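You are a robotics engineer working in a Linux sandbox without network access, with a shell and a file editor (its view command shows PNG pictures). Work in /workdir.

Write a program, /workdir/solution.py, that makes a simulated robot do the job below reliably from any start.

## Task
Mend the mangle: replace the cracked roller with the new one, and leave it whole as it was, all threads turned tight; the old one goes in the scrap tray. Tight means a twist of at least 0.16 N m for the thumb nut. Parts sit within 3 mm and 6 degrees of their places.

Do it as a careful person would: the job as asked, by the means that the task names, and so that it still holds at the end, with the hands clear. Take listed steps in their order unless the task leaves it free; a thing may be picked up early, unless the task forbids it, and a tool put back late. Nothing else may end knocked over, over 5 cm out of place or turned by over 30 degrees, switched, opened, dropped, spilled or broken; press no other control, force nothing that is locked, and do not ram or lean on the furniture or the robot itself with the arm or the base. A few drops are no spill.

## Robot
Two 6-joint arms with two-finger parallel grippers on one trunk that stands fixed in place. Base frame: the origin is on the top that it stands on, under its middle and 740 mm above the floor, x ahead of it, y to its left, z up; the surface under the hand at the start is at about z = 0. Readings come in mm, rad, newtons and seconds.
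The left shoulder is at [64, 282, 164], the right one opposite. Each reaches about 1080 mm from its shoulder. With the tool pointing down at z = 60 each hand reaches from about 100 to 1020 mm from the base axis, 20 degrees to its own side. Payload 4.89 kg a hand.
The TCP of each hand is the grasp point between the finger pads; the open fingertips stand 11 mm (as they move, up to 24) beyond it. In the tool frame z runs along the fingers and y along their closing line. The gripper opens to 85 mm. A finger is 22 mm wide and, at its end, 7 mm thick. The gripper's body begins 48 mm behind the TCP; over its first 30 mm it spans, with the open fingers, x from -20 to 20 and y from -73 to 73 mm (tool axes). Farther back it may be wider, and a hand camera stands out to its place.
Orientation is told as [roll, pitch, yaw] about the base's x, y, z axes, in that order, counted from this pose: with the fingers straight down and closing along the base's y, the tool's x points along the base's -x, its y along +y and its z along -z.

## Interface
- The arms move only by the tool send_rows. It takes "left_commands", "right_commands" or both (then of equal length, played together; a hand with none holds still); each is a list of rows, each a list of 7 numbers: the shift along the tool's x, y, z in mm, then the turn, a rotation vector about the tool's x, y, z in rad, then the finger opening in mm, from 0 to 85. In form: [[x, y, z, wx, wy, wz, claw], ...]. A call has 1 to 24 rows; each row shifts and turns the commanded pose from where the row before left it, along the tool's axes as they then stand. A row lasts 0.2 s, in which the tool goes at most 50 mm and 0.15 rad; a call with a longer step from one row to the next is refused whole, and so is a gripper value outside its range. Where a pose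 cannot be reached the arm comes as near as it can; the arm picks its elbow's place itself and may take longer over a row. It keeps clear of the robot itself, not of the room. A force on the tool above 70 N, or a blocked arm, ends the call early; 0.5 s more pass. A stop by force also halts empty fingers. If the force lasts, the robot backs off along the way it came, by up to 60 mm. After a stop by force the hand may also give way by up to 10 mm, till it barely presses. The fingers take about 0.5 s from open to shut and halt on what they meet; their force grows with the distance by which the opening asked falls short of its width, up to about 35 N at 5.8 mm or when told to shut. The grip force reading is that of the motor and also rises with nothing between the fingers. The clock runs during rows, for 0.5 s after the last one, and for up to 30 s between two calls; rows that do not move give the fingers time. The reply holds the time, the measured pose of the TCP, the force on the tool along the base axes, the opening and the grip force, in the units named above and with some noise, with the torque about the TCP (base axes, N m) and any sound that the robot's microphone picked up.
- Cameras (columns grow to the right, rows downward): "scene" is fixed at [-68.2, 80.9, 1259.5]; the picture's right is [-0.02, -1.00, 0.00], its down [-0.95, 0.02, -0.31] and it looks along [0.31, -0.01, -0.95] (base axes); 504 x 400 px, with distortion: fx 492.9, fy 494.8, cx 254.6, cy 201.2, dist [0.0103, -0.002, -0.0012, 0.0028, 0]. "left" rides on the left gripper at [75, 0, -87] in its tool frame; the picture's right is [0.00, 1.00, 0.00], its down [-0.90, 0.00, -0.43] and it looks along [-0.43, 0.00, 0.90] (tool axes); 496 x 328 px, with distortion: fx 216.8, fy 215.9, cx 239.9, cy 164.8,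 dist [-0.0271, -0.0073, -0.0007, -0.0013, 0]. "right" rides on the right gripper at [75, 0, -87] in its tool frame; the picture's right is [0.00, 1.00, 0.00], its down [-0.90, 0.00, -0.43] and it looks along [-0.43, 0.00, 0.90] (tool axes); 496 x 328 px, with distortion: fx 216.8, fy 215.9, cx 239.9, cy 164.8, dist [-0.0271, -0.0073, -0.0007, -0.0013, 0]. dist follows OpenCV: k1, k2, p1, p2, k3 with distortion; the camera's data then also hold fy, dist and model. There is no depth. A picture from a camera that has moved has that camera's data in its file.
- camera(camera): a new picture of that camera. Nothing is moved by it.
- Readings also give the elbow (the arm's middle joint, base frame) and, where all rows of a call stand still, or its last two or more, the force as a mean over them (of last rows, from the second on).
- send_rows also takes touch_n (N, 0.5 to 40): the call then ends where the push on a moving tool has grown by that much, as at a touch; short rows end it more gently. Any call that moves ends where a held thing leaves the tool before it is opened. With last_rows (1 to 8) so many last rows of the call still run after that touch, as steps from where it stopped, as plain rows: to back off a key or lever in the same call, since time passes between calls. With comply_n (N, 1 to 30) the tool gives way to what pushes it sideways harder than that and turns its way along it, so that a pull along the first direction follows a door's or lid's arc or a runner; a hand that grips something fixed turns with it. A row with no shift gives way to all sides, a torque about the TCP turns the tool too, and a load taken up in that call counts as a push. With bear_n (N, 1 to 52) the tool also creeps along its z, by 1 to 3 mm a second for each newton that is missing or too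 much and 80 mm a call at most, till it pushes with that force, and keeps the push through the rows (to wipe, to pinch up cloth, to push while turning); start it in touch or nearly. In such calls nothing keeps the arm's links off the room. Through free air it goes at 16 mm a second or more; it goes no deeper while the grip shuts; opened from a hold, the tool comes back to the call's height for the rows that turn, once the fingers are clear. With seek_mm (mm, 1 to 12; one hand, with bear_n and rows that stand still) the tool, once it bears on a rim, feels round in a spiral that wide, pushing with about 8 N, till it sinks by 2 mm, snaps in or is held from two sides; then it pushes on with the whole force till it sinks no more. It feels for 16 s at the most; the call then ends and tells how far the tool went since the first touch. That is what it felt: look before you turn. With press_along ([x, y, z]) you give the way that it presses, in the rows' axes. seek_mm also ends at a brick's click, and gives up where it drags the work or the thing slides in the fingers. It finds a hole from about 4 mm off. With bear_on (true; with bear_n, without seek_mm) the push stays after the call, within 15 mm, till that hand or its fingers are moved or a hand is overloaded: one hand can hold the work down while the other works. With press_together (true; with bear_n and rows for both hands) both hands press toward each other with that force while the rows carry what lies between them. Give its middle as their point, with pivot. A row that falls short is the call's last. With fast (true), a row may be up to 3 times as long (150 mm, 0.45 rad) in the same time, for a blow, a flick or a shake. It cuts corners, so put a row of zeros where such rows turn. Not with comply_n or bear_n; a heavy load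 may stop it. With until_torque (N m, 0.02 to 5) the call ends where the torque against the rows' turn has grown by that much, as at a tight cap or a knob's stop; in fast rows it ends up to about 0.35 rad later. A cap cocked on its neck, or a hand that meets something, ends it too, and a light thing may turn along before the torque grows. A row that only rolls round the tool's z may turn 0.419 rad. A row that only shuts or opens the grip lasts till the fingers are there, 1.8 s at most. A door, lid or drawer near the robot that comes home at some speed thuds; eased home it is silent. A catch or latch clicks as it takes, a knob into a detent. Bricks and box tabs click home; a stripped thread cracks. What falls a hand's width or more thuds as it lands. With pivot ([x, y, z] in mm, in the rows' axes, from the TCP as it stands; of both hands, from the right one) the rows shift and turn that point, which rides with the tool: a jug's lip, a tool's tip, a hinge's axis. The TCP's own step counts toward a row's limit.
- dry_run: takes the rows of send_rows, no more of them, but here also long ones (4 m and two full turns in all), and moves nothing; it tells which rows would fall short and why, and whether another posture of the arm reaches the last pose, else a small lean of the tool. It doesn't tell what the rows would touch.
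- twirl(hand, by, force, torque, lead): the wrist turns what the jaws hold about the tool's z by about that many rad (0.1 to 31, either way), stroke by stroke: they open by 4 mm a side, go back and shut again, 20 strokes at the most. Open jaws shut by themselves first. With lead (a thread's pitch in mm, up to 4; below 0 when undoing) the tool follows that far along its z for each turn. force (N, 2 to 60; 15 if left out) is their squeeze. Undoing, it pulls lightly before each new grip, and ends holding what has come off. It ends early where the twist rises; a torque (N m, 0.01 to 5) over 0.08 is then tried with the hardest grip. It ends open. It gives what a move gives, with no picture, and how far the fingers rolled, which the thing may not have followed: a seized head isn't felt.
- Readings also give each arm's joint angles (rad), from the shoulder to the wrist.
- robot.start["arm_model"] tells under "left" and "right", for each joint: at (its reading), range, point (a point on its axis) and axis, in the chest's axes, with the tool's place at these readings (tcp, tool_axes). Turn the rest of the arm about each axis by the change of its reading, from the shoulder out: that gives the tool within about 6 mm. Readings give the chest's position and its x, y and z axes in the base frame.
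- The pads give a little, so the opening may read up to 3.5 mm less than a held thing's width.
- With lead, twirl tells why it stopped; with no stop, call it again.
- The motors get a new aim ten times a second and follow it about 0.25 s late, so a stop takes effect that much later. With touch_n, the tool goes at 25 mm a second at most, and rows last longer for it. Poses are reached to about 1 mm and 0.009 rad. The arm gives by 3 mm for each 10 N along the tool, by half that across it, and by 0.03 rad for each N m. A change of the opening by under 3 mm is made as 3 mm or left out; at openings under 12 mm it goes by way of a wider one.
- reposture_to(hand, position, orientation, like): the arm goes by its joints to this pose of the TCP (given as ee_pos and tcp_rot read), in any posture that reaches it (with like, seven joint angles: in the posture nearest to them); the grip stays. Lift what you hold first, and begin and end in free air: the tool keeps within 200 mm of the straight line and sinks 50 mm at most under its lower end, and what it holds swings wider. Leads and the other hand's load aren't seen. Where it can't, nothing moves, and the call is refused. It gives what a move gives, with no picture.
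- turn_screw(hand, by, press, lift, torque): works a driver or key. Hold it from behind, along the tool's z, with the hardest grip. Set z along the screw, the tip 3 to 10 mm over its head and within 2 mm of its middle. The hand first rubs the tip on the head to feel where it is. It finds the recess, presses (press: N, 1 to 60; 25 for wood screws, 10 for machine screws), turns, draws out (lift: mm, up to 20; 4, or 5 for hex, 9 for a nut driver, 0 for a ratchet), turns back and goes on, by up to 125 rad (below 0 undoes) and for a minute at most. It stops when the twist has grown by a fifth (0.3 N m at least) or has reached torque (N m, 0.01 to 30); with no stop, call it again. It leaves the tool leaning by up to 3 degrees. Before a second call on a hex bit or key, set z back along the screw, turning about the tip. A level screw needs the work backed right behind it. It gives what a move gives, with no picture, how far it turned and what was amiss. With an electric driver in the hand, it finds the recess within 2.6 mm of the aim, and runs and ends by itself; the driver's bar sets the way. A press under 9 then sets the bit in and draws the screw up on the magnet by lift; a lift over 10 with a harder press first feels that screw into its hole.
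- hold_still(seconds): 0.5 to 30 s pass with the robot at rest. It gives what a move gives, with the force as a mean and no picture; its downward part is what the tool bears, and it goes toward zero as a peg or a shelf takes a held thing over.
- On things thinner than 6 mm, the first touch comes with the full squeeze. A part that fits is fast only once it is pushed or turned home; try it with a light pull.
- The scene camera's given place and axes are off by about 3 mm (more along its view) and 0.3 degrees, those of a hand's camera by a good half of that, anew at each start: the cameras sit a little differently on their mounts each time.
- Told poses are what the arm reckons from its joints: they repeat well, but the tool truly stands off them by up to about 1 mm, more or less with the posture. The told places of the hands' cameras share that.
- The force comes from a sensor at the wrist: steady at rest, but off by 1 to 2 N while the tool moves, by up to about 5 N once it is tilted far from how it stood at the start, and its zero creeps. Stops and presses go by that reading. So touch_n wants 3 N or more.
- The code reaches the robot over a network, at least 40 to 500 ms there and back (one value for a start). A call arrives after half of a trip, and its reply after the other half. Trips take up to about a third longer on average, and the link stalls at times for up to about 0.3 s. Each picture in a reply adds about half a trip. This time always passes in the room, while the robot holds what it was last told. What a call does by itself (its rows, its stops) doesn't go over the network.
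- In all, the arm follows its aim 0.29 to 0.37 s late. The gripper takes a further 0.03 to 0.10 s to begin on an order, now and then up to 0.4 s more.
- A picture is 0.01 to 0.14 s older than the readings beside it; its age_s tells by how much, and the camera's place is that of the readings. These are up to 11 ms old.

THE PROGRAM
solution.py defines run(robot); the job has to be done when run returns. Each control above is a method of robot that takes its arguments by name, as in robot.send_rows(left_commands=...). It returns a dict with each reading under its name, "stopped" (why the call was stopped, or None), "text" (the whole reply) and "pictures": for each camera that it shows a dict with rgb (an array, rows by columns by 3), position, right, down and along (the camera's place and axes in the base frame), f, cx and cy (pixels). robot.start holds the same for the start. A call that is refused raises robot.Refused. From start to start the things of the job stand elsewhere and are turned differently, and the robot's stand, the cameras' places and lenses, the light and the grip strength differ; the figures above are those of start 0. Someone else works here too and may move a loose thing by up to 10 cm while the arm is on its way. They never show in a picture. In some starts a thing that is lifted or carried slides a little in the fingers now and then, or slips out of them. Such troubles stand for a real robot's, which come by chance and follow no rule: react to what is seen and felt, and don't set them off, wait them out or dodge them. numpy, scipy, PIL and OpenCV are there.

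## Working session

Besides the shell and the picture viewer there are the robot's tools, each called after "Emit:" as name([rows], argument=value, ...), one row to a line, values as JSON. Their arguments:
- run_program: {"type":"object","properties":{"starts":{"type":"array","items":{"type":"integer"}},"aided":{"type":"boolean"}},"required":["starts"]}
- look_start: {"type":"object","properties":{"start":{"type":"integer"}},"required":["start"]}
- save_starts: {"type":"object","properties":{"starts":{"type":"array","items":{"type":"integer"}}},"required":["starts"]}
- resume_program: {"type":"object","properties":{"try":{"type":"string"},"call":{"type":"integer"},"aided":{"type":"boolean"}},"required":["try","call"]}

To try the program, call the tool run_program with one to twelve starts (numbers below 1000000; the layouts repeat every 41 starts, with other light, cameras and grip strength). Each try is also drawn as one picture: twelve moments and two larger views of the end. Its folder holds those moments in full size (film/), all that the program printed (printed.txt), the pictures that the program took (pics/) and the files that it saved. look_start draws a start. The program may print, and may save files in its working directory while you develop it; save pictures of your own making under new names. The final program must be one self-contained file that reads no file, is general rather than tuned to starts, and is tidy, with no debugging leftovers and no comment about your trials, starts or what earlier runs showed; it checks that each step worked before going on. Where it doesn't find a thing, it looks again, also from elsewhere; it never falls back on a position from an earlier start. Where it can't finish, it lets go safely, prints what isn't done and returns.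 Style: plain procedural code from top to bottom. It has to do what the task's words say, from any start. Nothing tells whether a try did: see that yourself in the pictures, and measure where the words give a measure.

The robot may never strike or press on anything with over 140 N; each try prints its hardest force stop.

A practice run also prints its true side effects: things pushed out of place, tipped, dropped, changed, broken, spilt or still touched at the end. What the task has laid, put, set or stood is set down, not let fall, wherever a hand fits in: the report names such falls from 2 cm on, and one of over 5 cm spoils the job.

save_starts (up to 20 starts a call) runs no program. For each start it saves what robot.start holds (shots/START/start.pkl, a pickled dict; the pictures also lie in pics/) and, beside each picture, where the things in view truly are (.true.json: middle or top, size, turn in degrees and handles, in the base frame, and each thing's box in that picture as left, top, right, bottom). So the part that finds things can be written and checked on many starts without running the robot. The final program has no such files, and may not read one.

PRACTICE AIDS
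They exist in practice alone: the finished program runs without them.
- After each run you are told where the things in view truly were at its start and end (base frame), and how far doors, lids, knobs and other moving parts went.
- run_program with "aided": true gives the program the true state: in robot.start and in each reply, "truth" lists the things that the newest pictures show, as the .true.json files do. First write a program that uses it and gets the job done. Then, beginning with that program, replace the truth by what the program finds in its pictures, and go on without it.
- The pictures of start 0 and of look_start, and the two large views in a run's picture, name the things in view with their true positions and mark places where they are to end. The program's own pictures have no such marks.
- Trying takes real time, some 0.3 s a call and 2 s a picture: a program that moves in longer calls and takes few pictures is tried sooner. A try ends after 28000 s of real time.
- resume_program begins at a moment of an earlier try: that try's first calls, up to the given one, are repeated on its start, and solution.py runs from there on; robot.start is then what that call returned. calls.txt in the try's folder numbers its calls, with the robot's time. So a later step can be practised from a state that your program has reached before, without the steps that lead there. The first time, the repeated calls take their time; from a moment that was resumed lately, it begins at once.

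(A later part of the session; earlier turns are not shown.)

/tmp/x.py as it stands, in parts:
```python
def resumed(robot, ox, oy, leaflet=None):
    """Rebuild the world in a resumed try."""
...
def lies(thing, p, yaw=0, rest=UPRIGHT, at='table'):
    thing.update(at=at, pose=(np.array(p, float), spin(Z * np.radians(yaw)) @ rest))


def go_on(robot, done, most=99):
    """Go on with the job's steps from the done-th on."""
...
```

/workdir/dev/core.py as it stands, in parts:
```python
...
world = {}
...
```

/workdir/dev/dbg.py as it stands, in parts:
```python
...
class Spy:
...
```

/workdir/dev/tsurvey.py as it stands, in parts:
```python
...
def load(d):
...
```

```bash
cd /workdir; sed -n 1080,1640p solution.py
```

```text
    if is_long(thing):
        return [(p + shift * R[:, 0], R) for shift in (0, -14, 14, -28, 28)]
    return [(p, R)] if abs(R[2, 2]) > 0.7 else [(p, R), (p, spin(PI * Z) @ R)]


def is_believed(view, thing, pose, share, score):
    """Whether enough of a thing was seen. A nut that shows its brass needs less outline; on its side it must."""
    p, R = pose
    outlined = share + max(score - 0.6, 0) / 2 > thing['share']
    if thing['kind'] != 'nut':
        return outlined
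    brass = sample(shares(view, 'brass'), project(view, p + 0.7 * NUT['edges'][:, :3] @ R.T)).mean()
    return (brass > 0.25 and share > 0.24) or (outlined and abs(R[2, 2]) > 0.7)


def which_way_up(views, nut, p):
    """The pose of a nut that lies flat: upside down if its boss shows."""
    boss = fit_pose(views, NUT_BOSS, (p, UPSIDE_DOWN), np.array([1, 1, 0, 0, 0, 0]), (2, 2))[1]
    return fit_thing(views, nut, (p, UPSIDE_DOWN if boss > 0.09 else UPRIGHT), 1, 0, 0, (2, 2))[0]


def sight(views, thing, near):
    """The pose near a point at which the thing's colours and outline fit close views best, or None."""
    floors = [0] + [top(ledge) for ledge in ledges()
                    if not is_long(thing) and gap(np.array([[*near[:2], top(ledge), 0]]), stack([ledge])) < 100]
    best, best_merit = None, 0.0
    for floor, view in itertools.product(floors, views):
        for score, rough in search(view, thing, hiding(thing, floor), near, 150 if len(views) == 1 else 30, floor):
            if score > 0.4 and (is_long(thing) or floor_under(rough[0]) == floor):
                for pose in variants(thing, *rough):
                    pose, share = fit_thing(views, thing, pose, 6, 6 * (thing['kind'] == 'new roller'), 0.3)
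                    merit = share + 0.2 * score - apart(pose[0], near) / 2000
                    if merit > best_merit and is_believed(view, thing, pose, share, score):
                        best, best_merit = pose, merit
    if best and thing['kind'] == 'nut' and abs(best[1][2, 2]) > 0.7:
        return which_way_up(views, thing, best[0])
    return best


def examine(thing, near):
    """Look closely for a thing near a point. A small one that is not as it was left is looked at from three sides."""
    left_at, before = thing['pose']
    aim, yaw, views = np.r_[near[:2], 10], bearing(before[:, 0]), []
    for _ in range(7):
        view = look_down_on(aim, yaw + len(views) * PI / 2, 100 if views else 190)
        pose = view and sight(views + [view], thing, aim)
        if not pose:
            world['looked in vain'] += [view['position']] if view else []
            return False
        p, R = pose
        views = views + [view] if apart(p, aim) < 15 else []
        as_left = np.linalg.norm(p - left_at) < 10 and min(R[2, 2], before[2, 2]) > 0.7
        if len(views) >= (1 if is_long(thing) or as_left else 3):
            if R[2, 2] > 0.7 and R[:, 0] @ before[:, 0] < 0:
                R = spin(Z * PI) @ R
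            thing.update(pose=(p, R), views=views, at='perch' if floor_under(p) else 'table')
            return True
        aim, yaw = p, bearing(R[:, 0]) if is_long(thing) else yaw
    return False


def sight_fallen(views, thing, near):
    """The pose at which a long thing, lying, leaning or back in its seat, fits views from several sides best."""
    layered = [(view, colour_layers(view, thing['colours'], world['room'])) for view in views]
    rough = [entry for view in views for entry in search(view, thing, hiding(thing), near, 450)[:1]]
    rough = [pose for score, pose in rough + search_leaning(layered, thing, near) if score > 0.35] + [thing['seat']]
    rolls = np.arange(4 if thing['kind'] == 'yoke' else 1) * PI / 4
    slack = np.array([8, 6, 6, 0.2 * (len(rolls) > 1), 0.06, 0.06])
    best, best_merit = None, thing['share'] + 0.17
    for (p, R), shift, roll in itertools.product(rough, (-12, 0, 12), rolls):
        (p, R), share = fit_pose(views, thing['model'], (p + shift * R[:, 0], R @ spin(roll * X)), slack)
        merit = share + 0.4 * colour_score(layered, thing['coloured'], R, np.array([[*p, 0, 0]]))[0]
        if merit > best_merit and is_possible(thing, (p, R)):
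            best, best_merit = (p, R), merit
    return best


def trace(thing, near):
    """Look from four sides for a long thing that has fallen near a point, and may lean on something."""
    for _ in range(3):
        views = [look_down_on(np.r_[near[:2], 60], world['yaw'] + (i + 0.5) * PI / 2, 250, 1) for i in range(4)]
        views = [view for view in views if view]
        pose = len(views) > 1 and sight_fallen(views, thing, near)
        if not pose:
            return False
        p, R = pose
        if np.linalg.norm(p - thing['seat'][0]) < 7:
            thing.update(pose=thing['seat'], at='seat')
            return True
        if apart(p, near) < 90:
            rest = ON_SIDE if thing['kind'] == 'yoke' and abs(R[2, 1]) > abs(R[2, 2]) else UPRIGHT
            axis, height = R[:, 0] * np.copysign(1, R[:, 0] @ thing['pose'][1][:, 0]), half_height(thing, rest)
            flat = p[2] < height + 3
            R = spin(Z * bearing(axis)) @ spin(-np.arcsin(axis[2]) * Y * (not flat)) @ rest
            thing.update(pose=(np.r_[p[:2], height] if flat else p, R), views=views, at='table' if flat else 'perch')
            return True
        near = p
    return False


def find(thing):
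    """Find a loose thing: where it was last, else under the rollers, else anywhere on the table."""
    last = thing['pose'][0]
    inspect = trace if is_long(thing) and thing['at'] != 'table' else examine
    thing['at'], world['looked in vain'] = None, []
    if inspect(thing, last) or (not is_long(thing) and examine(thing, world['origin'])):
        return
    seen = []
    for view in tour(last):
        for score, (p, _) in search(view, thing, hiding(thing))[:4]:
            if score > 0.45 and sum(apart(p, q) < 25 for q in seen) < 2:
                seen.append(p)
                if inspect(thing, p):
                    return
    raise Stuck(f"{thing['name']} is not to be found")


def look_round(fallen):
    """Look again at the loose parts that a fallen thing may have knocked."""
    for thing in world['things']:
        if thing is not fallen and thing['seat'] and thing['at'] == 'table':
            near = apart(thing['pose'][0], fallen['pose'][0]) < (thing['size'][0] + fallen['size'][0]) / 2 + 70
            if near and not examine(thing, thing['pose'][0]):
                thing['at'] = None


def find_tray():
    tray = world['tray']
    view = look_down_on(tray['pose'][0], bearing(tray['pose'][1][:, 1]), 300)
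    tray['pose'] = make_out(tray, [view] if view else [], 0.5)


def find_rod(p):
    """A seated nut's middle, and the view from right above that shows it. While it is not seen, the search widens."""
    hand, R, wider = world['main'], tool_axes(world['yaw']), 0
    for _ in range(6):
        if not travel(hand, p + (43.5 + wider) * Z, R, 46):
            break
        view = look(hand)
        starts = [p + (x, y, 0) for x in range(-8 - wider, 9 + wider, 4) for y in range(-16 - wider, 17 + wider, 4)]
        (q, _), share = max((fit_pose([view], NUT_DISC, (start, UPRIGHT), np.array([4, 4, 0, 0, 0, 0]))
                             for start in starts), key=lambda fit: fit[1])
        if share < 0.28:
            wider += 12
        elif apart(p, q) < 1.5 and not wider:
            return q, view
        else:
            p, wider = q, 0
    raise Stuck('a thumb nut is not to be seen on the mangle')


def place_mangle(first, second, crank_sides=(-1, 1)):
    """Set the mangle's frame from its two rods, with u pointing away from the robot."""
    world['origin'] = (first + second) / 2 * (1, 1, 0)
    world['yaw'] = bearing(second - first) % PI - PI / 2
    world['fixed'] = mangle_boxes(crank_sides) + world['room']


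def survey_room():
    """Look over the table with both hands, and note the walls at its far and left edges. Returns the views."""
    views = []
    for hand in HANDS[::-1]:
        if not travel(hand, *ready_pose(hand), 85):
            raise Stuck('the table cannot be surveyed')
        picture = world['robot'].camera(camera=hand)['pictures'][hand]
        calibrate(hand, picture)
        views.append(make_view(picture, hand, measured(hand), 85))
        world['tint'][hand] = table_tint(views[-1])
    world['table'] = table_bounds(views)
    far, left = world['table'][1]
    world['room'] += [box((far + 50, 0, 500), UPRIGHT, (100, 3000, 1000)),
                      box((0, left + 50, 500), UPRIGHT, (3000, 100, 1000))]
    return views


def survey_mangle(views):
    """Find the mangle by its plate and its yoke, then exactly by its nuts. Returns the places of the nuts."""
    p = make_out(dict(KINDS['plate'], name='the mangle'), views, 0.3)[0]
    yoke = dict(KINDS['yoke'], name='the yoke', rests=(UPRIGHT,))
    p, R = make_out(yoke, views, 0.6, near=p, radius=70, floor=YOKE_Z - 8)
    place_mangle(p - ROD_V * R[:, 0], p + ROD_V * R[:, 0])
    room = {hand: min(clearance(hand, on_mangle(0, v, 260), tool_axes(0), 46, stack(world['room']))
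                      for v in (-ROD_V, 0, ROD_V)) for hand in HANDS}
    world['main'] = 'right' if room['right'] > min(room['left'], 24) else 'left'
    views += filter(None, [look_down_on(p, world['yaw'], 210)])
    rough = [pose for view in views for score, pose in search(view, yoke, (), p, 50, YOKE_Z - 8) if score > 0.5]
    p, R = max((fit_thing(views, yoke, pose, 6, 0, 0.05) for pose in rough + [(p, R)]), key=lambda fit: fit[1])[0]
    world['room'] += leaflet_boxes(views)
    place_mangle(p - ROD_V * R[:, 0], p + ROD_V * R[:, 0])

    right, right_view = find_rod(on_mangle(0, -ROD_V, NUT_Z))
    left, left_view = find_rod(right + 2 * ROD_V * heading(world['yaw'] + PI / 2))
    if abs(apart(right, left) - 2 * ROD_V) > 3:
        raise Stuck('the thumb nuts do not stand as on this mangle')
    place_mangle(right, left)
    crank = [side for side, view in ((-1, right_view), (1, left_view))
             if sample(shares(view, 'green'), project(view, on_mangle(0, side * 160, 88))) > 0.5]
    place_mangle(right, left, crank or (-1, 1))
    return right, left


def survey():
    """Find the table, the mangle and what stands round it. Returns the things by name."""
    views = survey_room()
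    rods = survey_mangle(views)
    across, along = spin(Z * world['yaw']), spin(Z * (world['yaw'] + PI / 2))
    for side, word, rod in zip((-1, 1), ('right', 'left'), rods):
        add_thing('nut', f'the {word} nut', (np.r_[rod[:2], LOOSE_NUT_Z], across))
        add_thing('block', f'the {word} block', (on_mangle(0, side * BLOCK_V, BLOCK_Z), along * (side, side, 1)))
    add_thing('yoke', 'the yoke', (on_mangle(0, 0, YOKE_Z), along))
    old = add_thing('old roller', 'the cracked roller', (on_mangle(0, 0, ROLLER_Z), along))
    world['tray'], new = add_thing('tray', 'the scrap tray'), add_thing('new roller', 'the new roller')
    for thing in (world['tray'], new):
        thing.update(pose=make_out(thing, views, 0.62), at='table')
    new['seat'] = old['seat']
    cradle = add_thing('cradle', 'the cradle')
    found = [entry for view in views for entry in search(view, cradle, hiding(cradle)) if entry[0] > 0.7]
    if found:
        cradle.update(pose=max(found, key=lambda entry: entry[0])[1], at='table')
    return {thing['name']: thing for thing in world['things']}


# ---------------------------------------------------------------- taking and setting down

def lift(grasp):
    """Lift a gripped thing into the open, a leaning one by its lower end first. Returns whether it came free."""
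    hand, thing = grasp['hand'], grasp['thing']
    (p, R), axis = world['aim'][hand], thing['pose'][1][:, 0]
    slope = np.clip(axis[2], -0.15, 0.15) * is_long(thing)
    raised, eased = p + abs(slope) * thing['size'][0] / 2 * Z, spin(slope * heading(bearing(axis) + PI / 2)) @ R
    shifts = [ORIGIN] + grasp['way'] if abs(slope) > 0.02 else grasp['way']
    if all(move(hand, raised + shift, eased, step=5, touch_n=25) for shift in shifts):
        return True
    move(hand, p, R, step=5, touch_n=8)
    return False


def take(grasp):
    """Grip a thing and lift it into the open. Returns whether it is held."""
    thing, hand, p, R = grasp['thing'], grasp['hand'], grasp['p'], grasp['R']
    slanted = R[2, 2] > -0.99
    if not (travel(hand, p - (110 if slanted else 45) * R[:, 2], R, grasp['jaw'])
            and move_exactly(hand, p - 45 * R[:, 2], R, within=0.8)):
        return False
    if thing['at'] != 'seat':
        view = look(hand)
        pose = fit_thing([view] + thing['views'], thing, thing['pose'], 3, 3 * is_long(thing), 0.1, (5, 4, 3, 2, 2))[0]
        pose, share = fit_thing([view], thing, pose, 0.5, 0, 0.01, (2, 2))
        if share < (0.2 if pose[1][2, 2] > 0.7 else 0.14):
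            return False
        turned = np.eye(3) if thing['kind'] == 'nut' else pose[1] @ thing['pose'][1].T
        p, R = pose[0] + turned @ (p - thing['pose'][0]), turned @ R
        thing['pose'] = pose
        move_exactly(hand, p - 45 * R[:, 2], R, within=0.8)
    above = p - 45 * R[:, 2]
    if not move(hand, p, step=5, touch_n=7):
        if np.linalg.norm(measured(hand)[0] - p) > 4:
            move(hand, above, step=15)
            return False
        move(hand, measured(hand)[0] + 3 * Z)
    set_jaw(hand, 0)
    if abs(reading(hand, 'opening') + 0.7 - grasp['width']) < 4.5:
        p, R = measured(hand)
        was_at, thing['at'] = thing['at'], None
        sag = (grasp['p'][2] - p[2]) * R[2] * (was_at == 'seat')
        world['load'] = dict(grasp, offset=(grasp['offset'] + sag) * (1, 0, 1))
        if lift(grasp):
            return True
        world['load'], thing['at'] = None, was_at
    set_jaw(hand, grasp['jaw'])
    move(hand, above, step=15)
    return False


def fit_held(view, slides, shifts=(0,), tilts=(0,)):
    """The held thing's best fit, given that it may have slid down, shifted lengthwise and tilted by these amounts."""
    load = world['load']
    thing, (p, R) = load['thing'], measured(load['hand'])
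    centre, axes = p + R @ load['offset'], R @ load['turn']
    slack = np.array([1.5, 0.3, 4, 0, 0.05, 0.01] if is_long(thing) else [2, 0.3, 4, 0, 0.005, 0.005])
    starts = [(centre - slide * Z + shift * turned[:, 0], turned)
              for turned in [axes @ spin(tilt * Y) for tilt in tilts] for slide in slides for shift in shifts]
    return max((fit_pose([view], thing['model'], start, slack) for start in starts), key=lambda fit: fit[1])


def check_hold(hand):
    """Measure how the thing sits between the fingers now."""
    load = world['load']
    thing, (p, R), view = load['thing'], measured(hand), look(hand)
    (q, Q), share = fit_held(view, (0, -5, 5, 10, 15, 20))
    if share < 0.3 and is_long(thing):
        (q, Q), share = fit_held(view, (0, 10), range(-96, 97, 12), (0, -0.15, 0.15, -0.3, 0.3))
    if share > 0.3:
        load['offset'] = (q - p) @ R - thing['bias']
        if is_long(thing):
            load['turn'] = R.T @ Q


def held_centre(hand):
    p, R = measured(hand)
    return p + R @ world['load']['offset']


def fit_in(hand, centre, R):
    """Lower the held thing into its seat. Returns whether it has come down all the way."""
    load = world['load']
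    for attempt, (du, dv) in enumerate([(0, 0), (0, 0), (1, 0), (-1, 0), (0, 1), (0, -1)]):
        check_hold(hand)
        if load['turn'][:, 0] @ load['level'][:, 0] < np.cos(0.15):
            break
        tool = R @ load['turn'].T
        p = centre + 1.2 * (du * R[:, 1] + dv * R[:, 0]) - tool @ load['offset']
        above = p + load['thing']['free'] * Z
        move_exactly(hand, above, tool)
        move(hand, p - 6 * Z, step=5, touch_n=8 + 2 * attempt)
        if touched():
            if held_centre(hand)[2] - centre[2] > 2.5:
                check_hold(hand)
            if held_centre(hand)[2] - centre[2] > 2.5:
                send(hand, still_rows(0), bear_n=10, seek_mm=4)
            if abs(held_centre(hand)[2] - centre[2]) < 3:
                return True
        move(hand, world['aim'][hand][0] * (1, 1, 0) + above * Z, step=10)
    return False


def lay_down(hand, centre, R):
    """Lower the held thing until it is borne. Returns whether that was at the height expected."""
    load = world['load']
    p = centre - R @ load['turn'].T @ load['offset']
    move(hand, p - 8 * Z, step=4, touch_n=5)
    slid_far = reading(hand, 'opening') < load['width'] - 6
    if touched() and measured(hand)[0][2] - p[2] < (30 if slid_far else 20):
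        return True
    world['blocked'].append(box(centre, R, load['thing']['size']))
    move(hand, p + 60 * Z, step=15)
    return False


def release(hand, at):
    load, world['load'] = world['load'], None
    p, R = measured(hand)
    thing = load['thing']
    thing.update(at=at, pose=thing['seat'] if at == 'seat' else (p + R @ load['offset'], R @ load['turn']))
    set_jaw(hand, load['jaw'])
    move(hand, p - 45 * R[:, 2], step=15)


def put(hand, goal):
    """Set the held thing down at its goal or, failing that, on the table."""
    load = world['load']
    thing = load['thing']
    for goal in (goal, 'table', 'table', 'table'):
        place = choose_place(hand, load, goal, places_for(thing, goal))
        if place:
            centre, R = place[1]
            tool = R @ load['turn'].T
            hover = thing['free'] + 12 if goal == 'seat' else 40
            if not travel(hand, centre - tool @ load['offset'] + hover * Z, tool):
                world['blocked'].append(box(centre, R, thing['size']))
            elif (fit_in if goal == 'seat' else lay_down)(hand, centre, R):
                release(hand, goal)
                return
    raise Stuck(f"there is no place for {thing['name']}")


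def note_drop():
    """Let what has slipped out come to rest, and note where to look for it."""
    load, world['load'] = world['load'], None
    thing, hand = load['thing'], load['hand']
    p, R = measured(hand)
    centre, seat = p + R @ load['offset'], thing['seat'][0]
    if not is_long(thing) and apart(centre, seat) < 60 and centre[2] > seat[2] - 10:
        thing.update(at='seat', pose=thing['seat'])
    else:
        thing.update(at=None, pose=(centre, R @ load['turn']))
    world['robot'].hold_still(seconds=4)
    set_jaw(hand, load['jaw'])
    move(hand, p - 30 * R[:, 2], step=15)


def lies_in_tray(roller):
    (p, R), (centre, axes) = roller['pose'], world['tray']['pose']
    ends = (np.array([p - 110 * R[:, 0], p + 110 * R[:, 0]]) - centre) @ axes
    return (np.abs(ends) < (138, 50, 20)).all()


def bring(thing, goal):
    """Take a thing from wherever it is to its 'seat', the 'tray' or a free place on the 'table'."""
    failed = []
    for _ in range(12):
        was_at = thing['at']
        if was_at != 'seat':
            find(thing)
        if was_at is None:
            look_round(thing)
        if goal == 'tray':
            find_tray()
        in_tray = goal == 'tray' and lies_in_tray(thing)
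        if thing['at'] == goal == 'table' or (in_tray and was_at == 'tray'):
            return
        grasp = plan(thing, goal, failed) or plan(thing, 'table', failed)
        if in_tray and (failed or grasp is None):
            return
        if grasp is None:
            raise Stuck(f"{thing['name']} lies where it cannot be taken")
        try:
            if take(grasp):
                failed = []
                put(grasp['hand'], grasp['goal'])
                if thing['at'] == goal != 'tray':
                    return
            else:
                failed.append(grasp)
                if len(failed) > 1:
                    thing['at'] = None
        except Dropped:
            note_drop()
    raise Stuck(f"{thing['name']} could not be brought to the {goal}")


# ---------------------------------------------------------------- the threads

def go_to_nut(nut, height):
    """Put the open fingers round a nut on its rod."""
    hand, p = world['main'], np.r_[nut['seat'][0][:2], height + nut['grip']]
    if not (travel(hand, p + 25 * Z, tool_axes(world['yaw']), 46) and move(hand, p, step=5, touch_n=7)):
        raise Stuck(f"{nut['name']} cannot be reached")
    return hand


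def regrip(hand, nut, roll, height):
    """Open, roll the wrist to this angle, and grip the nut again squarely on its rod."""
    send(hand, still_rows(40, 1) + roll_rows(roll - wrist_roll(hand), 40) + still_rows(40))
    world['aim'][hand] = measured(hand)
    upright = tool_axes(bearing(-measured(hand)[1][:, 0]))
    move_exactly(hand, np.r_[nut['seat'][0][:2], height + nut['grip']], upright, within=0.9)
    idle = force(hand)
    set_jaw(hand, 0)
    if not 24 < reading(hand, 'opening') < 33:
        raise Stuck(f"{nut['name']} is not on its rod")
    return idle


def leave_nut(hand):
    unwind = np.clip(wrist_roll(hand), -2.5, 2.5) - wrist_roll(hand)
    send(hand, still_rows(46) + roll_rows(unwind, 46) + still_rows(46))
    world['aim'][hand] = measured(hand)
    move(hand, world['aim'][hand][0] + 25 * Z, step=15)


def unscrew(nut):
    """Turn a nut back, stroke by stroke, until it follows a light pull."""
    hand, height, stroke = go_to_nut(nut, NUT_Z), NUT_Z, 5.8
    rise = stroke / (2 * PI) * THREAD_PITCH
    for _ in range(14):
        idle = regrip(hand, nut, stroke / 2, height)
        send(hand, roll_rows(-stroke, 0, -rise) + [[0, 0, -2.5, 0, 0, 0, 0]] + still_rows(0, 3))
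        free = idle[2] - force(hand)[2] < 2.5
        send(hand, [[0, 0, 2.5, 0, 0, 0, 0]])
        height = min(height + rise, LOOSE_NUT_Z)
        if free and height > LOOSE_NUT_Z - 2:
            leave_nut(hand)
            return
    raise Stuck(f"{nut['name']} does not come off its thread")


def twist_home(hand, nut):
    """Turn a seated nut on in small steps until it stands fast. Returns the greatest twist that it bore."""
    if wrist_roll(hand) > 1.4:
        regrip(hand, nut, wrist_roll(hand) - PI, NUT_Z)
    send(hand, roll_rows(-0.02, 0) + still_rows(0))
    idle, greatest = reading(hand, 'ft_torque')[2], 0.0
    for _ in range(60):
        send(hand, roll_rows(0.025, 0) + still_rows(0, 1))
        greatest = max(greatest, reading(hand, 'ft_torque')[2] - max(idle, 0))
        if greatest > FINAL_TWIST:
            break
    return greatest


def tighten(nut):
    """Run a loose nut down its thread and turn it tight. Returns the twist reached."""
    hand, height, stroke = go_to_nut(nut, LOOSE_NUT_Z), LOOSE_NUT_Z, 1.75 * PI
    fall = stroke / (2 * PI) * THREAD_PITCH
    for count in range(16):
        regrip(hand, nut, -2.9, height)
        rows = [[0, 0, 1.0 * (count == 0), 0, 0, 0, 0]] + roll_rows(stroke, 0, fall)
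        if not send(hand, rows, until_torque=0.15):
            twist = twist_home(hand, nut)
            if twist > 1.5 * TIGHT_TWIST:
                leave_nut(hand)
                if count < 3:
                    raise Stuck(f"{nut['name']} stands fast too high on its rod")
                return twist
        height = max(height - fall, NUT_Z)
    raise Stuck(f"{nut['name']} does not turn tight")


# ---------------------------------------------------------------- the job

def let_go():
    """Set down what is held, as gently as can be, and take the hands away."""
    hand = world['load'] and world['load']['hand']
    try:
        if hand:
            put(hand, 'table')
    except Stuck:
        move(hand, world['aim'][hand][0] * (1, 1, 0), step=5, touch_n=5)
        release(hand, 'table')
    for hand in HANDS:
        if world['aim'][hand][0][2] < 300:
            move(hand, world['aim'][hand][0] + 40 * Z, jaw=max(world['jaw'][hand], 46), step=10)
            move(hand, np.r_[world['aim'][hand][0][:2], 400])


def begin(robot):
    world.update(robot=robot, reply=robot.start, main=HANDS[0], busy=None, load=None, bumps=0)
    world.update({'things': [], 'blocked': [], 'looked in vain': [], 'origin': 300 * X})
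    world['aim'] = {hand: measured(hand) for hand in HANDS}
    world['jaw'] = {hand: 85 for hand in HANDS}
    world['mount'], world['tint'] = {hand: CAMERA_MOUNT for hand in HANDS}, {}
    world['shoulder'] = {hand: np.add(robot.start['chest position'], robot.start['arm_model'][hand]['point'][0])
                         for hand in HANDS}
    world['feet'] = np.array([(*world['shoulder'][hand][:2], z, 78) for hand in HANDS for z in (0, 50, 100, 160)])
    world['resting'] = {hand: arm_posture(hand, *standby_pose(hand))[2] for hand in HANDS}
    world['fixed'] = world['room'] = [box(*solid) for solid in MAST]


def run(robot):
    begin(robot)
    nuts, blocks = ['the right nut', 'the left nut'], ['the right block', 'the left block']
    steps = [step for nut in nuts for step in ((nut, 'unscrewed'), (nut, 'table'))]
    steps += [(name, 'table') for name in ['the yoke'] + blocks] + [('the cracked roller', 'tray')]
    steps += [(name, 'seat') for name in ['the new roller'] + blocks + ['the yoke']]
    steps += [step for nut in nuts for step in ((nut, 'seat'), (nut, 'tightened'))]
    try:
        for hand in sorted(HANDS, key=lambda hand: abs(world['aim'][hand][0][1])):
            move(hand, *ready_pose(hand), 85)
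        for hand in HANDS:
            move(hand, *standby_pose(hand))
        things = survey()
        while steps:
            name, goal = steps[0]
            if goal == 'unscrewed':
                unscrew(things[name])
            elif goal == 'tightened':
                print(f'{name} is tight at {tighten(things[name]):.2f} N m')
            else:
                bring(things[name], goal)
            steps.pop(0)
        for hand in HANDS:
            stand_by(hand)
        print('The mangle is mended.')
    except (Stuck, robot.Refused) as trouble:
        print(f'Stopped: {trouble}. Not done: ' + ', '.join(f'{name} ({goal})' for name, goal in steps))
        try:
            let_go()
        except (Stuck, Dropped, robot.Refused) as trouble:
            print(f'The hands could not be cleared: {trouble}')
```

```bash
cd /workdir; wc -l runs/048_start600014/calls.txt; grep -n hold_still runs/048_*/calls.txt | cut -c1-200; for n in $(grep -n hold_still runs/048_start600014/calls.txt | cut -d: -f1); do echo ---; sed -n "$((n-4)),$((n+2))p" runs/048_start600014/calls.txt | cut -c1-220; done; ls runs/048_start600014/pics | tail -40
```

```text
587 runs/048_start600014/calls.txt
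runs/048_start600007/calls.txt:137:137 324.2 s hold_still
runs/048_start600007/calls.txt:163:163 373.1 s hold_still
runs/048_start600007/calls.txt:352:352 755.5 s hold_still
runs/048_start600014/calls.txt:169:169 385.3 s hold_still
runs/048_start600014/calls.txt:301:301 635.3 s hold_still
runs/048_start600014/calls.txt:499:499 1005.9 s hold_still
runs/048_start600021/calls.txt:319:319 613.3 s hold_still
runs/048_start600028/calls.txt:82:82 182.9 s hold_still
runs/048_start600038/calls.txt:79:79 179.2 s hold_still
runs/048_start600038/calls.txt:354:354 765.9 s hold_still
---
165 370.8 s send_rows
166 373.2 s send_rows
167 375.5 s send_rows
168 380.5 s send_rows
169 385.3 s hold_still
170 387.0 s send_rows
171 388.4 s send_rows
---
297 622.0 s send_rows
298 624.9 s send_rows
299 627.7 s send_rows
300 630.5 s send_rows
301 635.3 s hold_still
302 637.0 s send_rows
303 638.4 s send_rows
---
495 994.3 s send_rows
496 997.2 s send_rows
497 999.5 s send_rows
498 1001.1 s send_rows
499 1005.9 s hold_still
500 1007.4 s send_rows
501 1008.8 s send_rows
452_right.json
452_right.png
461_right.json
461_right.png
522_right.json
522_right.png
527_right.json
527_right.png
531_right.json
531_right.png
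535_right.json
535_right.png
539_right.json
539_right.png
543_right.json
543_right.png
548_right.json
548_right.png
579_right.json
579_right.png
584_right.json
584_right.png
588_right.json
588_right.png
592_right.json
592_right.png
596_right.json
596_right.png
601_right.json
601_right.png
614_left.json
614_left.png
630_right.json
630_right.png
636_right.json
636_right.png
640_right.json
640_right.png
645_right.json
645_right.png
```

```bash
cd /workdir/dev; ls; cat build.sh; cat dbg.py; cat resumed.py; cat mkres.py; cat odd.sh; cat lg.sh
```

```text
a.txt
a2.txt
b.txt
b2.txt
boss.pkl
build.sh
core.py
cov.py
cstat.py
dbg.py
deadend.py
e1.py
e2.py
e3.py
e4.py
ed.py
fall0.pkl
fall1.pkl
find.py
fing.npy
g1.py
g2.py
geo.py
job.py
lg.sh
lib0.py
lib1.py
look.py
m0.png
m1.png
m1.txt
m2.png
m2.txt
m3.png
m_a.txt
m_b.txt
mc.py
mc1.txt
mc2.txt
mkres.py
mock.py
mod.py
mont.py
o0.txt
o1.txt
odd.sh
old
pA.py
pB.py
pC.py
pD.py
plan.py
probe.py
probe2.py
probe3.py
resumed.py
sab.py
show.py
skel.py
st0.pkl
st1.pkl
stress.py
summ.py
t1.py
t10.py
t11.py
t12.py
t13.py
t14.py
t15.py
t16.py
t17.py
t18.py
t19.py
t2.py
t20.py
t21.py
t22.py
t23.py
t24.py
t25.py
t26.py
t27.py
t28.py
t29.py
t3.py
t30.py
t31.py
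t32.py
t33.py
t34.py
t35.py
t36.py
t37.py
t38.py
t39.py
t4.py
t40.py
t41.py
t42.py
t43.py
t44.py
t45.py
t46.py
t47.py
t48.py
t49.py
t5.py
t50.py
t51.py
t52.py
t53.py
t54.py
t55.py
t56.py
t57.py
t58.py
t59.py
t6.py
t60.py
t61.py
t7.py
t8.py
t9.py
t_arm.py
t_fing.py
tl.py
tsurvey.py
tsurvey2.py
up.py
v.png
v2.png
vis.py
#!/bin/bash
cd /workdir/dev
if [ "$1" = final ]; then cat core.py vis.py mod.py find.py plan.py look.py job.py > ../solution.py
else cat core.py vis.py mod.py find.py plan.py look.py job.py dbg.py $1 > ../solution.py; fi
python3 -c "import ast;ast.parse(open('/workdir/solution.py').read())" && wc -l ../solution.py


# ======== debugging wrappers (never in the final file)
import pickle, time, traceback, functools
np.set_printoptions(suppress=True, linewidth=200, precision=1)
DBG = {'n': 0, 'truth': None, 'last': {}}
say = print
TRUE_NAME = {'nut': 'thumb nut', 'block': 'bearing block', 'yoke': 'yoke bar', 'old roller': 'cracked roller', 'new roller': 'new roller', 'tray': 'scrap tray', 'cradle': 'roller cradle'}


def log(*a):
    with open('log.txt', 'a') as f: say(f"{world['reply']['t']:.0f}", *a, file=f)


def print(*a):
    log(*a); say(*a)


def state(hand):
    r = world['reply']; h = hand
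    return f"{h[0]} {r[h+'_ee_pos']} {r[h+'_tcp_rot']} F{force(h).round(1).tolist()} T{r[h+'_ft_torque']} op {r[h+'_opening']} " + ' '.join(l for l in r['text'].split('\n') if 'heard' in l)


class Spy:
    def __init__(s, robot): s.r = robot
    def __getattr__(s, n): return getattr(s.r, n)
    def camera(s, camera):
        r = s.r.camera(camera=camera); DBG['n'] += 1; DBG['truth'] = r.get('truth')
        tag = '-'.join(f.name for f in traceback.extract_stack()[-6:-1] if f.name not in ('look', 'inner', 'look_down_on', '_look'))[-40:]
        pickle.dump((dict(r['pictures'][camera]), r.get('truth'), {k: v for k, v in world['reply'].items() if k not in ('pictures', 'truth', 'text', 'arm_model')}), open(f"p{DBG['n']:03d}_{tag.split('-')[-1].replace('_', '')}_{camera}.pkl", 'wb'))
        return r


def true_near(thing, p):
    c = [t for t in DBG['truth'] or [] if t['name'] == TRUE_NAME.get(thing['kind'])]
    return min(c, key=lambda t: np.linalg.norm(np.array(t['centre']) - p)) if c else None


def versus(thing, pose):
    t = true_near(thing, pose[0])
    s = f"{pose[0]} yaw {np.degrees(bearing(pose[1][:, 0])):.1f} z {pose[1][:, 2].round(1)}"
    return s + (f" | err {pose[0] - t['centre']} tyaw {t['yaw']} tilt {t['tilt']}" if t else ' | no truth')


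def wrap_with(name, after=None, before=None):
    f = globals()[name]
    def inner(*a, **k):
        if before: before(*a, **k)
        t0 = time.process_time(); r = f(*a, **k); DBG['dt'] = time.process_time() - t0
        if after: after(r, *a, **k)
        return r
    globals()[name] = inner


def _send(r, hand, rows, **o):
    if not r or o.get('seek_mm') or 'heard' in world['reply']['text']:
        log('  STOP' if not r else '  note', o, (world['reply']['stopped'] or 'none')[:90], state(hand))
        if not world['reply']['stopped'] and not r: log('   TEXT', ' / '.join(l for l in world['reply']['text'].split('\n') if not l.startswith(('left_', 'right_', 'chest', 't:')))[:300])


def _plan(g, thing, goal, failed):
    if not g: log('plan', thing['name'], goal, 'NONE', f"{DBG['dt']:.1f}s"); return
    e = Rotation.from_matrix(g['R'] @ np.diag([-1., 1, -1])).as_euler('xyz', degrees=True)
    log('plan', thing['name'], goal, g['hand'], g['p'], e, 'jaw', round(g['jaw']), 'off', g['offset'], 'way', [w.round().tolist() for w in g['way']], f"{DBG['dt']:.1f}s")


def _hold(r, hand):
    l = world['load']; p, R = measured(hand); t = true_near(l['thing'], p)
    log(f"  hold p{DBG['n']}", l['thing']['kind'], l['offset'], 'tilt', np.degrees(Rotation.from_matrix(l['level'].T @ l['turn']).as_rotvec()), 'err', (l['offset'] - (t['centre'] - p) @ R) if t else None)


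wrap_with('send', _send)
wrap_with('plan', _plan)
wrap_with('check_hold', _hold)
wrap_with('sight', lambda r, views, thing, near: log(f"  sight p{DBG['n']} x{len(views)}", thing['name'], near, '->', versus(thing, r) if r else f'None {true_near(thing, near)}', f"{DBG['dt']:.1f}s"))
wrap_with('trace', lambda r, thing, near: log(f"  trace p{DBG['n']}", thing['name'], near, '->', versus(thing, thing['pose']) + ' ' + thing['at'] + f" axis {thing['pose'][1][:, 0].round(2).tolist()}" if r else f'None {true_near(thing, near)}', f"{DBG['dt']:.1f}s"))
wrap_with('make_out', lambda r, thing, *a, **k: log(f"  make_out p{DBG['n']}", thing['name'], versus(thing, r)))
wrap_with('find_rod', lambda r, p: log(f"  rod p{DBG['n']}", p, '->', r[0]))
wrap_with('take', lambda r, g: log(f"  take p{DBG['n']}", r, versus(g['thing'], g['thing']['pose']) if g['thing']['pose'] is not g['thing']['seat'] else '', state(g['hand'])))
wrap_with('route', lambda r, hand, s, g, jaw: (r is None or len(r) > 2 or DBG['dt'] > 1.5) and log('  route', hand, s[0], g[0], r and [q[0] for q in r], f"{DBG['dt']:.1f}s"))
wrap_with('fit_in', lambda r, hand, c, R: log('  fit_in', r, held_centre(hand) - c))
wrap_with('lay_down', lambda r, hand, c, R: log('  lay_down', r, c, held_centre(hand) - c))
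wrap_with('bring', before=lambda t, g: log('== bring', t['name'], g))
wrap_with('unscrew', lambda r, n: log('== unscrewed', n['name']))
wrap_with('regrip', lambda r, hand, nut, roll, h: log('  regrip', round(h, 1), r, state(hand)))
wrap_with('twist_home', lambda r, hand, nut: log('  twist', r, state(hand)))
wrap_with('note_drop', before=lambda: (log('DROPPED', world['load']['thing']['name'], state(world['load']['hand'])), say('DROPPED', world['load']['thing']['name'])))
wrap_with('survey', lambda r: log('survey', world['origin'], round(world['yaw'], 4), world['main'], 'table', world['table'].tolist(), 'crank', world['fixed'][1][0], 'room', [b[0] for b in world['room']], {n: t['pose'] and t['pose'][0] for n, t in r.items() if t['at'] != 'seat'}))
DBG['done'] = 0
def _done(*a): DBG['done'] += 1
for _n in ('bring', 'unscrew', 'tighten'): wrap_with(_n, _done)
def _dump(r):
    w = {k: v for k, v in world.items() if k not in ('robot', 'reply')}
    for t in w['things']: t.pop('views', None)
    pickle.dump((w, DBG['done']), open(f"w{world['reply']['t']:.0f}.pkl", 'wb'))
wrap_with('note_drop', _dump)
_run = run


def run(robot):
    try: _run(Spy(robot))
    except Exception:
        log(traceback.format_exc()); say(traceback.format_exc()[-900:])


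def resumed(robot, ox, oy, leaflet=None):
    """Rebuild the world in a resumed try."""
    world.update(robot=robot, reply=robot.start, main=HANDS[0], busy='right', load=None, bumps=0)
    world.update({'things': [], 'blocked': [], 'looked in vain': [], 'origin': 300 * X})
    world['aim'] = {hand: measured(hand) for hand in HANDS}
    world['jaw'] = {hand: min(85, reading(hand, 'opening')) for hand in HANDS}
    world['mount'], world['tint'] = {hand: CAMERA_MOUNT for hand in HANDS}, {}
    world['shoulder'] = {'left': np.array([60, 420, 164.]), 'right': np.array([60, -420, 164.])}
    world['feet'] = np.array([(*world['shoulder'][hand][:2], z, 78) for hand in HANDS for z in (0, 50, 100, 160)])
    world['resting'] = {hand: arm_posture(hand, *standby_pose(hand))[2] for hand in HANDS}
    world['fixed'] = world['room'] = [box(*solid) for solid in MAST]
    move('right', np.r_[world['aim']['right'][0][:2], 400])
    views = survey_room()
    o = np.array([ox, oy, 0.])
    world['origin'] = o
    if leaflet:
        R = spin(Z * np.radians(leaflet[2] + 90)); foot = np.r_[leaflet[:2], 0] - R @ (96, 0, 0); width = 430
        world['room'] += [box(foot + R @ (70, 0, 131), R @ spin(Y * 0.46), (8, width, 296)), box(foot + R @ (162, 0, 133), R, (64, width, 266)), box(foot + R @ (115, 0, 40), R, (150, width, 80))]
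    rods = [o + (0, s * ROD_V, 0) for s in (-1, 1)]; place_mangle(*rods, (-1,))
    across, along = spin(Z * world['yaw']), spin(Z * (world['yaw'] + PI / 2))
    for side, word, rod in zip((-1, 1), ('right', 'left'), rods):
        add_thing('nut', f'the {word} nut', (np.r_[rod[:2], LOOSE_NUT_Z], across))
        add_thing('block', f'the {word} block', (on_mangle(0, side * BLOCK_V, BLOCK_Z), along * (side, side, 1)))
    add_thing('yoke', 'the yoke', (on_mangle(0, 0, YOKE_Z), along))
    old = add_thing('old roller', 'the cracked roller', (on_mangle(0, 0, ROLLER_Z), along))
    world['tray'], new = add_thing('tray', 'the scrap tray'), add_thing('new roller', 'the new roller', old['seat'])
    world['tray'].update(pose=(o + (20, -345, 15), UPRIGHT), at='table')
    add_thing('cradle', 'the cradle').update(pose=(o + (10, 330, 13), UPRIGHT), at='table')
    return {thing['name']: thing for thing in world['things']}


def lies(thing, p, yaw=0, rest=UPRIGHT, at='table'):
    thing.update(at=at, pose=(np.array(p, float), spin(Z * np.radians(yaw)) @ rest))


def go_on(robot, done, most=99):
    """Go on with the job's steps from the done-th on."""
    things = {thing['name']: thing for thing in world['things']}
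    nuts, blocks = ['the right nut', 'the left nut'], ['the right block', 'the left block']
    steps = [step for nut in nuts for step in ((nut, 'unscrewed'), (nut, 'table'))]
    steps += [(name, 'table') for name in ['the yoke'] + blocks] + [('the cracked roller', 'tray')]
    steps += [(name, 'seat') for name in ['the new roller'] + blocks + ['the yoke']]
    steps += [step for nut in nuts for step in ((nut, 'seat'), (nut, 'tightened'))]
    try:
        for name, goal in steps[done:done + most]:
            DBG['done'] = steps.index((name, goal))
            if goal == 'unscrewed': unscrew(things[name])
            elif goal == 'tightened': print(name, tighten(things[name]))
            else: bring(things[name], goal)
        print('went on to the end')
    except Exception:
        log(traceback.format_exc()); say(traceback.format_exc()[-600:])
# mkres.py RUN TIME [most]: builds solution.py to go on from the drop dumped at that time; prints the call to resume at
import sys,base64,subprocess,glob,re,zlib
d='/workdir/runs/'+sys.argv[1]; t=float(sys.argv[2]); most=int(sys.argv[3]) if len(sys.argv)>3 else 1
f=min(glob.glob(d+'/w*.pkl'),key=lambda f:abs(float(f.split('/w')[-1][:-4])-t)); t=float(f.split('/w')[-1][:-4])
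b=base64.b64encode(zlib.compress(open(f,'rb').read())).decode()
open('/tmp/x.py','w').write(open('resumed.py').read()+f'''

def run(robot):
    import base64, zlib
    w, done = pickle.loads(zlib.decompress(base64.b64decode('{b}')))
    world.update(w, robot=Spy(robot), reply=robot.start)
    world['fixed'] = mangle_boxes((-1,)) + world['room']
    world['aim'] = {{hand: measured(hand) for hand in HANDS}}
    for thing in world['things']: thing.update(KINDS[thing['kind']])
    go_on(robot, done, {most})
''')
subprocess.run(['./build.sh','/tmp/x.py'])
calls=[(abs(float(m[2])-t),m[0]) for m in re.finditer(r'^(\d+) ([\d.]+) s \w+',open(d+'/calls.txt').read(),re.M)]
print(f,min(calls)[1])
#!/bin/bash
# odd.sh RUN: the unusual lines of each try's log
for d in /workdir/runs/$1_*; do b=$(basename $d); W=${W:-170} ./lg.sh $b 0 | grep -E "take p[0-9]+ False|-> None|table NONE|tray NONE|fit_in False|lay_down False|TEXT|DROPPED|Stopped|Trace|STOP \{\}|touch_n': 25" | sed "s/^/${b: -3} /"; done
#!/bin/bash
# lg.sh dir from-time [to-time]
grep -v regrip /workdir/runs/$1/log.txt | awk -v a=$2 -v b=${3:-99999} '$1+0>=a && $1+0<=b' | sed -e "s/stopped in row [0-9]* (right hand): //; s/the force on the tool changed by as much as was asked; the *r* *//; s/'name': //; s/'size': \[[^]]*\], //; s/\.0\([],]\)/\1/g; s/  */ /g; s/the //g" | sed -e "s,force on tool changed by as much as was asked; r ,,; s, T\[[^]]*\],," | cut -c1-${W:-190}
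```

```bash
cd /workdir/runs/048_start600014/pics; python3 -c "
from PIL import Image, ImageDraw
import json
fs=['548_right','579_right','584_right','588_right','592_right','596_right','601_right','614_left','630_right','636_right','640_right','645_right']
im=Image.new('RGB',(496*3,328*4))
for i,f in enumerate(fs):
    a=Image.open(f+'.png').convert('RGB'); d=ImageDraw.Draw(a); j=json.load(open(f+'.json'))
    d.text((4,4),f+' '+str([round(x) for x in j['position']]),fill=(255,255,0))
    im.paste(a,((i%3)*496,(i//3)*328))
im.save('/tmp/m.png')
"; sed -n 470,587p ../calls.txt | tr '\n' ';'
```

```text
470 956.4 s send_rows;471 956.7 s camera;472 958.3 s send_rows;473 959.8 s send_rows;474 961.2 s send_rows;475 961.5 s camera;476 963.3 s send_rows;477 964.9 s send_rows;478 966.4 s send_rows;479 966.7 s camera;480 968.3 s send_rows;481 971.4 s send_rows;482 973.0 s send_rows;483 973.4 s camera;484 975.4 s send_rows;485 978.5 s send_rows;486 980.1 s send_rows;487 980.5 s camera;488 983.0 s send_rows;489 984.7 s send_rows;490 986.5 s send_rows;491 988.0 s send_rows;492 988.3 s camera;493 990.0 s send_rows;494 992.8 s send_rows;495 994.3 s send_rows;496 997.2 s send_rows;497 999.5 s send_rows;498 1001.1 s send_rows;499 1005.9 s hold_still;500 1007.4 s send_rows;501 1008.8 s send_rows;502 1010.1 s send_rows;503 1011.4 s send_rows;504 1012.9 s send_rows;505 1014.4 s send_rows;506 1015.8 s send_rows;507 1018.7 s send_rows;508 1020.4 s send_rows;509 1022.2 s send_rows;510 1023.9 s send_rows;511 1025.2 s send_rows;512 1026.5 s send_rows;513 1028.0 s send_rows;514 1029.5 s send_rows;515 1032.1 s send_rows;516 1033.8 s send_rows;517 1035.5 s send_rows;518 1037.2 s send_rows;519 1038.3 s send_rows;520 1039.7 s send_rows;521 1041.2 s send_rows;522 1041.5 s camera;523 1043.0 s send_rows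;524 1044.7 s send_rows;525 1046.2 s send_rows;526 1046.5 s camera;527 1048.0 s send_rows;528 1049.8 s send_rows;529 1051.3 s send_rows;530 1051.6 s camera;531 1053.0 s send_rows;532 1056.1 s send_rows;533 1057.6 s send_rows;534 1057.9 s camera;535 1059.4 s send_rows;536 1060.9 s send_rows;537 1062.6 s send_rows;538 1062.9 s camera;539 1064.8 s send_rows;540 1070.5 s send_rows;541 1072.9 s send_rows;542 1074.6 s send_rows;543 1074.9 s camera;544 1080.4 s send_rows;545 1085.7 s send_rows;546 1087.2 s send_rows;547 1088.7 s send_rows;548 1092.4 s send_rows;549 1096.0 s send_rows;550 1097.2 s send_rows;551 1100.0 s send_rows;552 1101.7 s send_rows;553 1103.2 s send_rows;554 1105.0 s send_rows;555 1105.4 s camera;556 1107.0 s send_rows;557 1109.9 s send_rows;558 1111.5 s send_rows;559 1113.2 s send_rows;560 1114.6 s send_rows;561 1116.0 s send_rows;562 1118.9 s send_rows;563 1120.4 s send_rows;564 1121.9 s send_rows;565 1125.6 s send_rows;566 1129.2 s send_rows;567 1130.4 s send_rows;568 1133.6 s send_rows;569 1135.1 s send_rows;570 1136.5 s send_rows;571 1136.9 s camera;572 1138.5 s send_rows;573 1144.1 s send_rows;574 1146.6 s send_rows;575 1148.1 s send_rows;576 1149.6 s send_rows;577 1149.9 s camera;578 1151.4 s send_rows;579 1152.9 s send_rows;580 1154.6 s send_rows;581 1154.9 s camera;582 1156.7 s send_rows;583 1157.8 s send_rows;584 1159.5 s send_rows;585 1159.8 s camera;586 1164.7 s send_rows;587 1166.9 s send_rows;
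```

View /tmp/m.png

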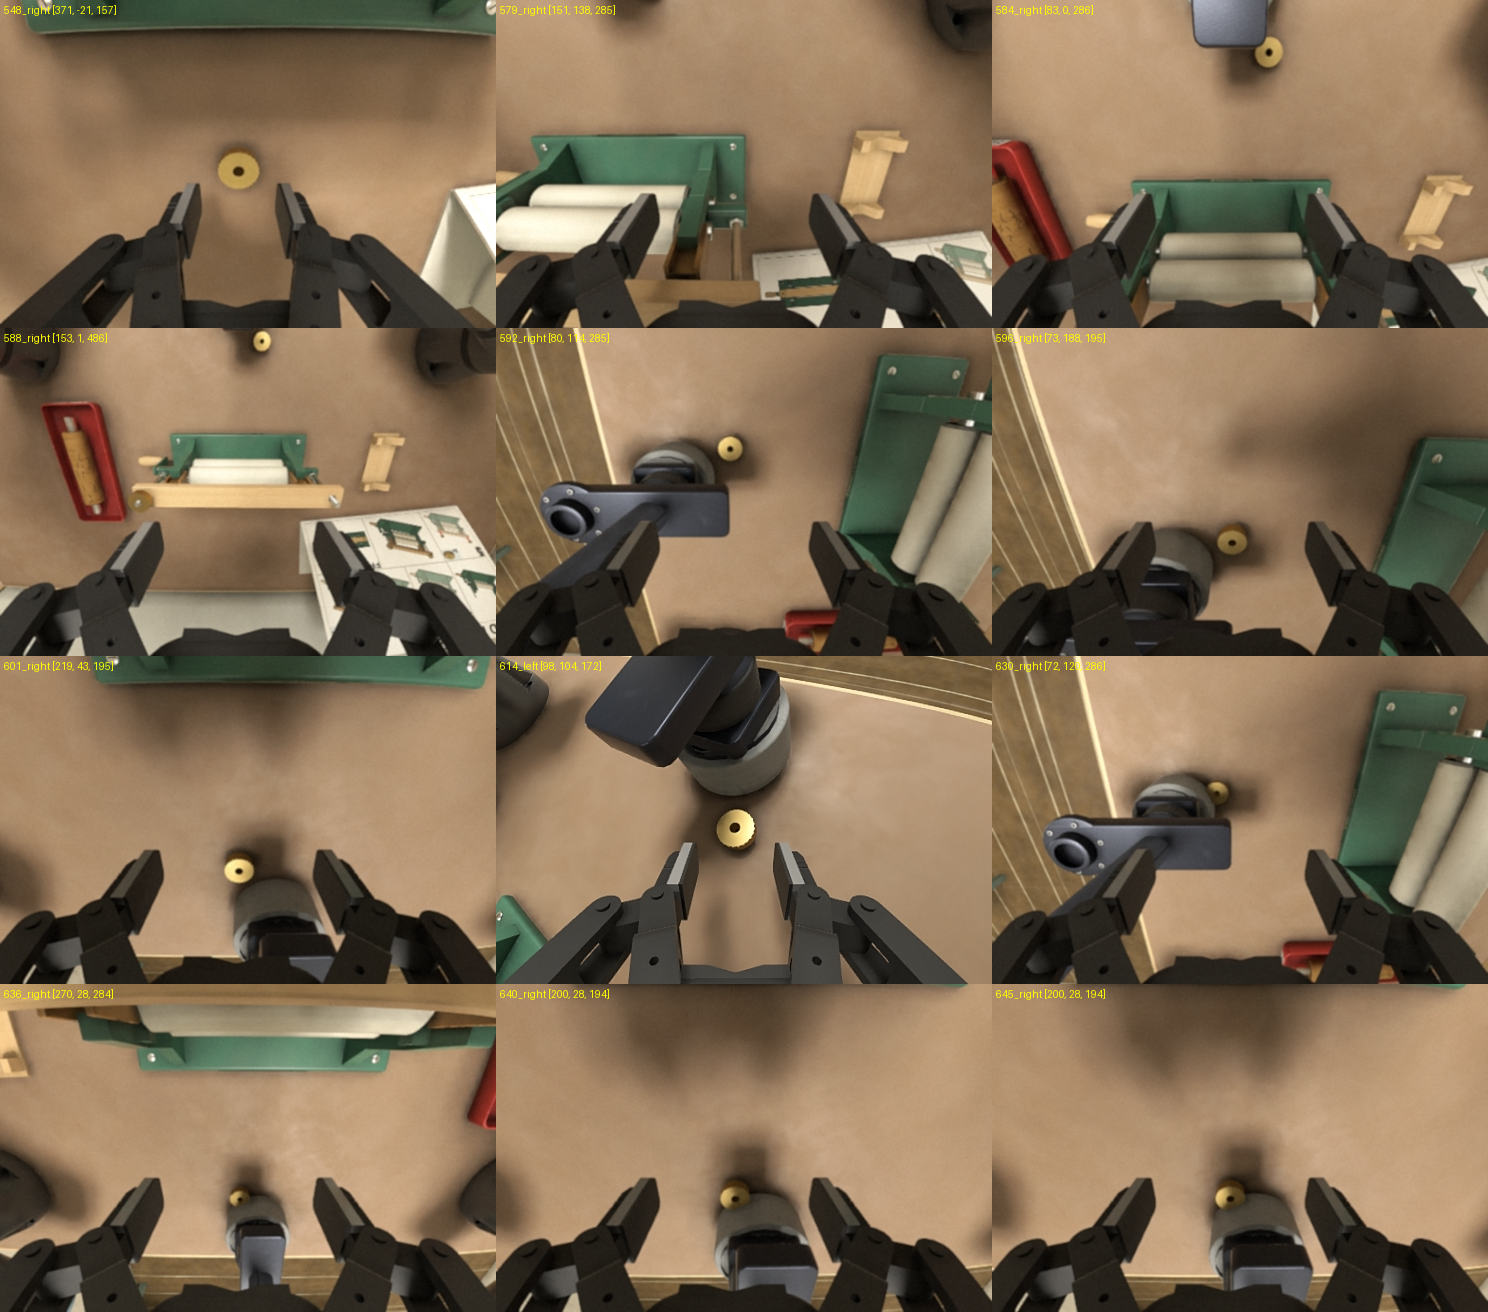

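```bash
cd /workdir/dev; cat resumed.py > /tmp/x.py; cat >> /tmp/x.py <<'EOF'


def run(robot):
    things = resumed(Spy(robot), 298, 1)
    world['things'].remove(things['the cracked roller'])
    things['the new roller'].update(at='seat', pose=things['the new roller']['seat'])
    lies(things['the left nut'], (70, 45, 8))
    things['the left nut']['at'] = None
    go_on(robot, 12)
EOF
./build.sh /tmp/x.py; cat /workdir/runs/048_start600014/pics/614_left.json | head -40
```

```text
1805 ../solution.py
{"position": [97.6, 103.5, 172.3], "right": [-0.4817, 0.84, -0.2495], "down": [0.8589, 0.3963, -0.3244], "along": [-0.1737, -0.3705, -0.9125], "f": 216.8, "cx": 239.9, "cy": 164.8, "fy": 215.9, "dist": [-0.0271, -0.0073, -0.0007, -0.0013, 0], "model": "radial", "age_s": 0.039}
```

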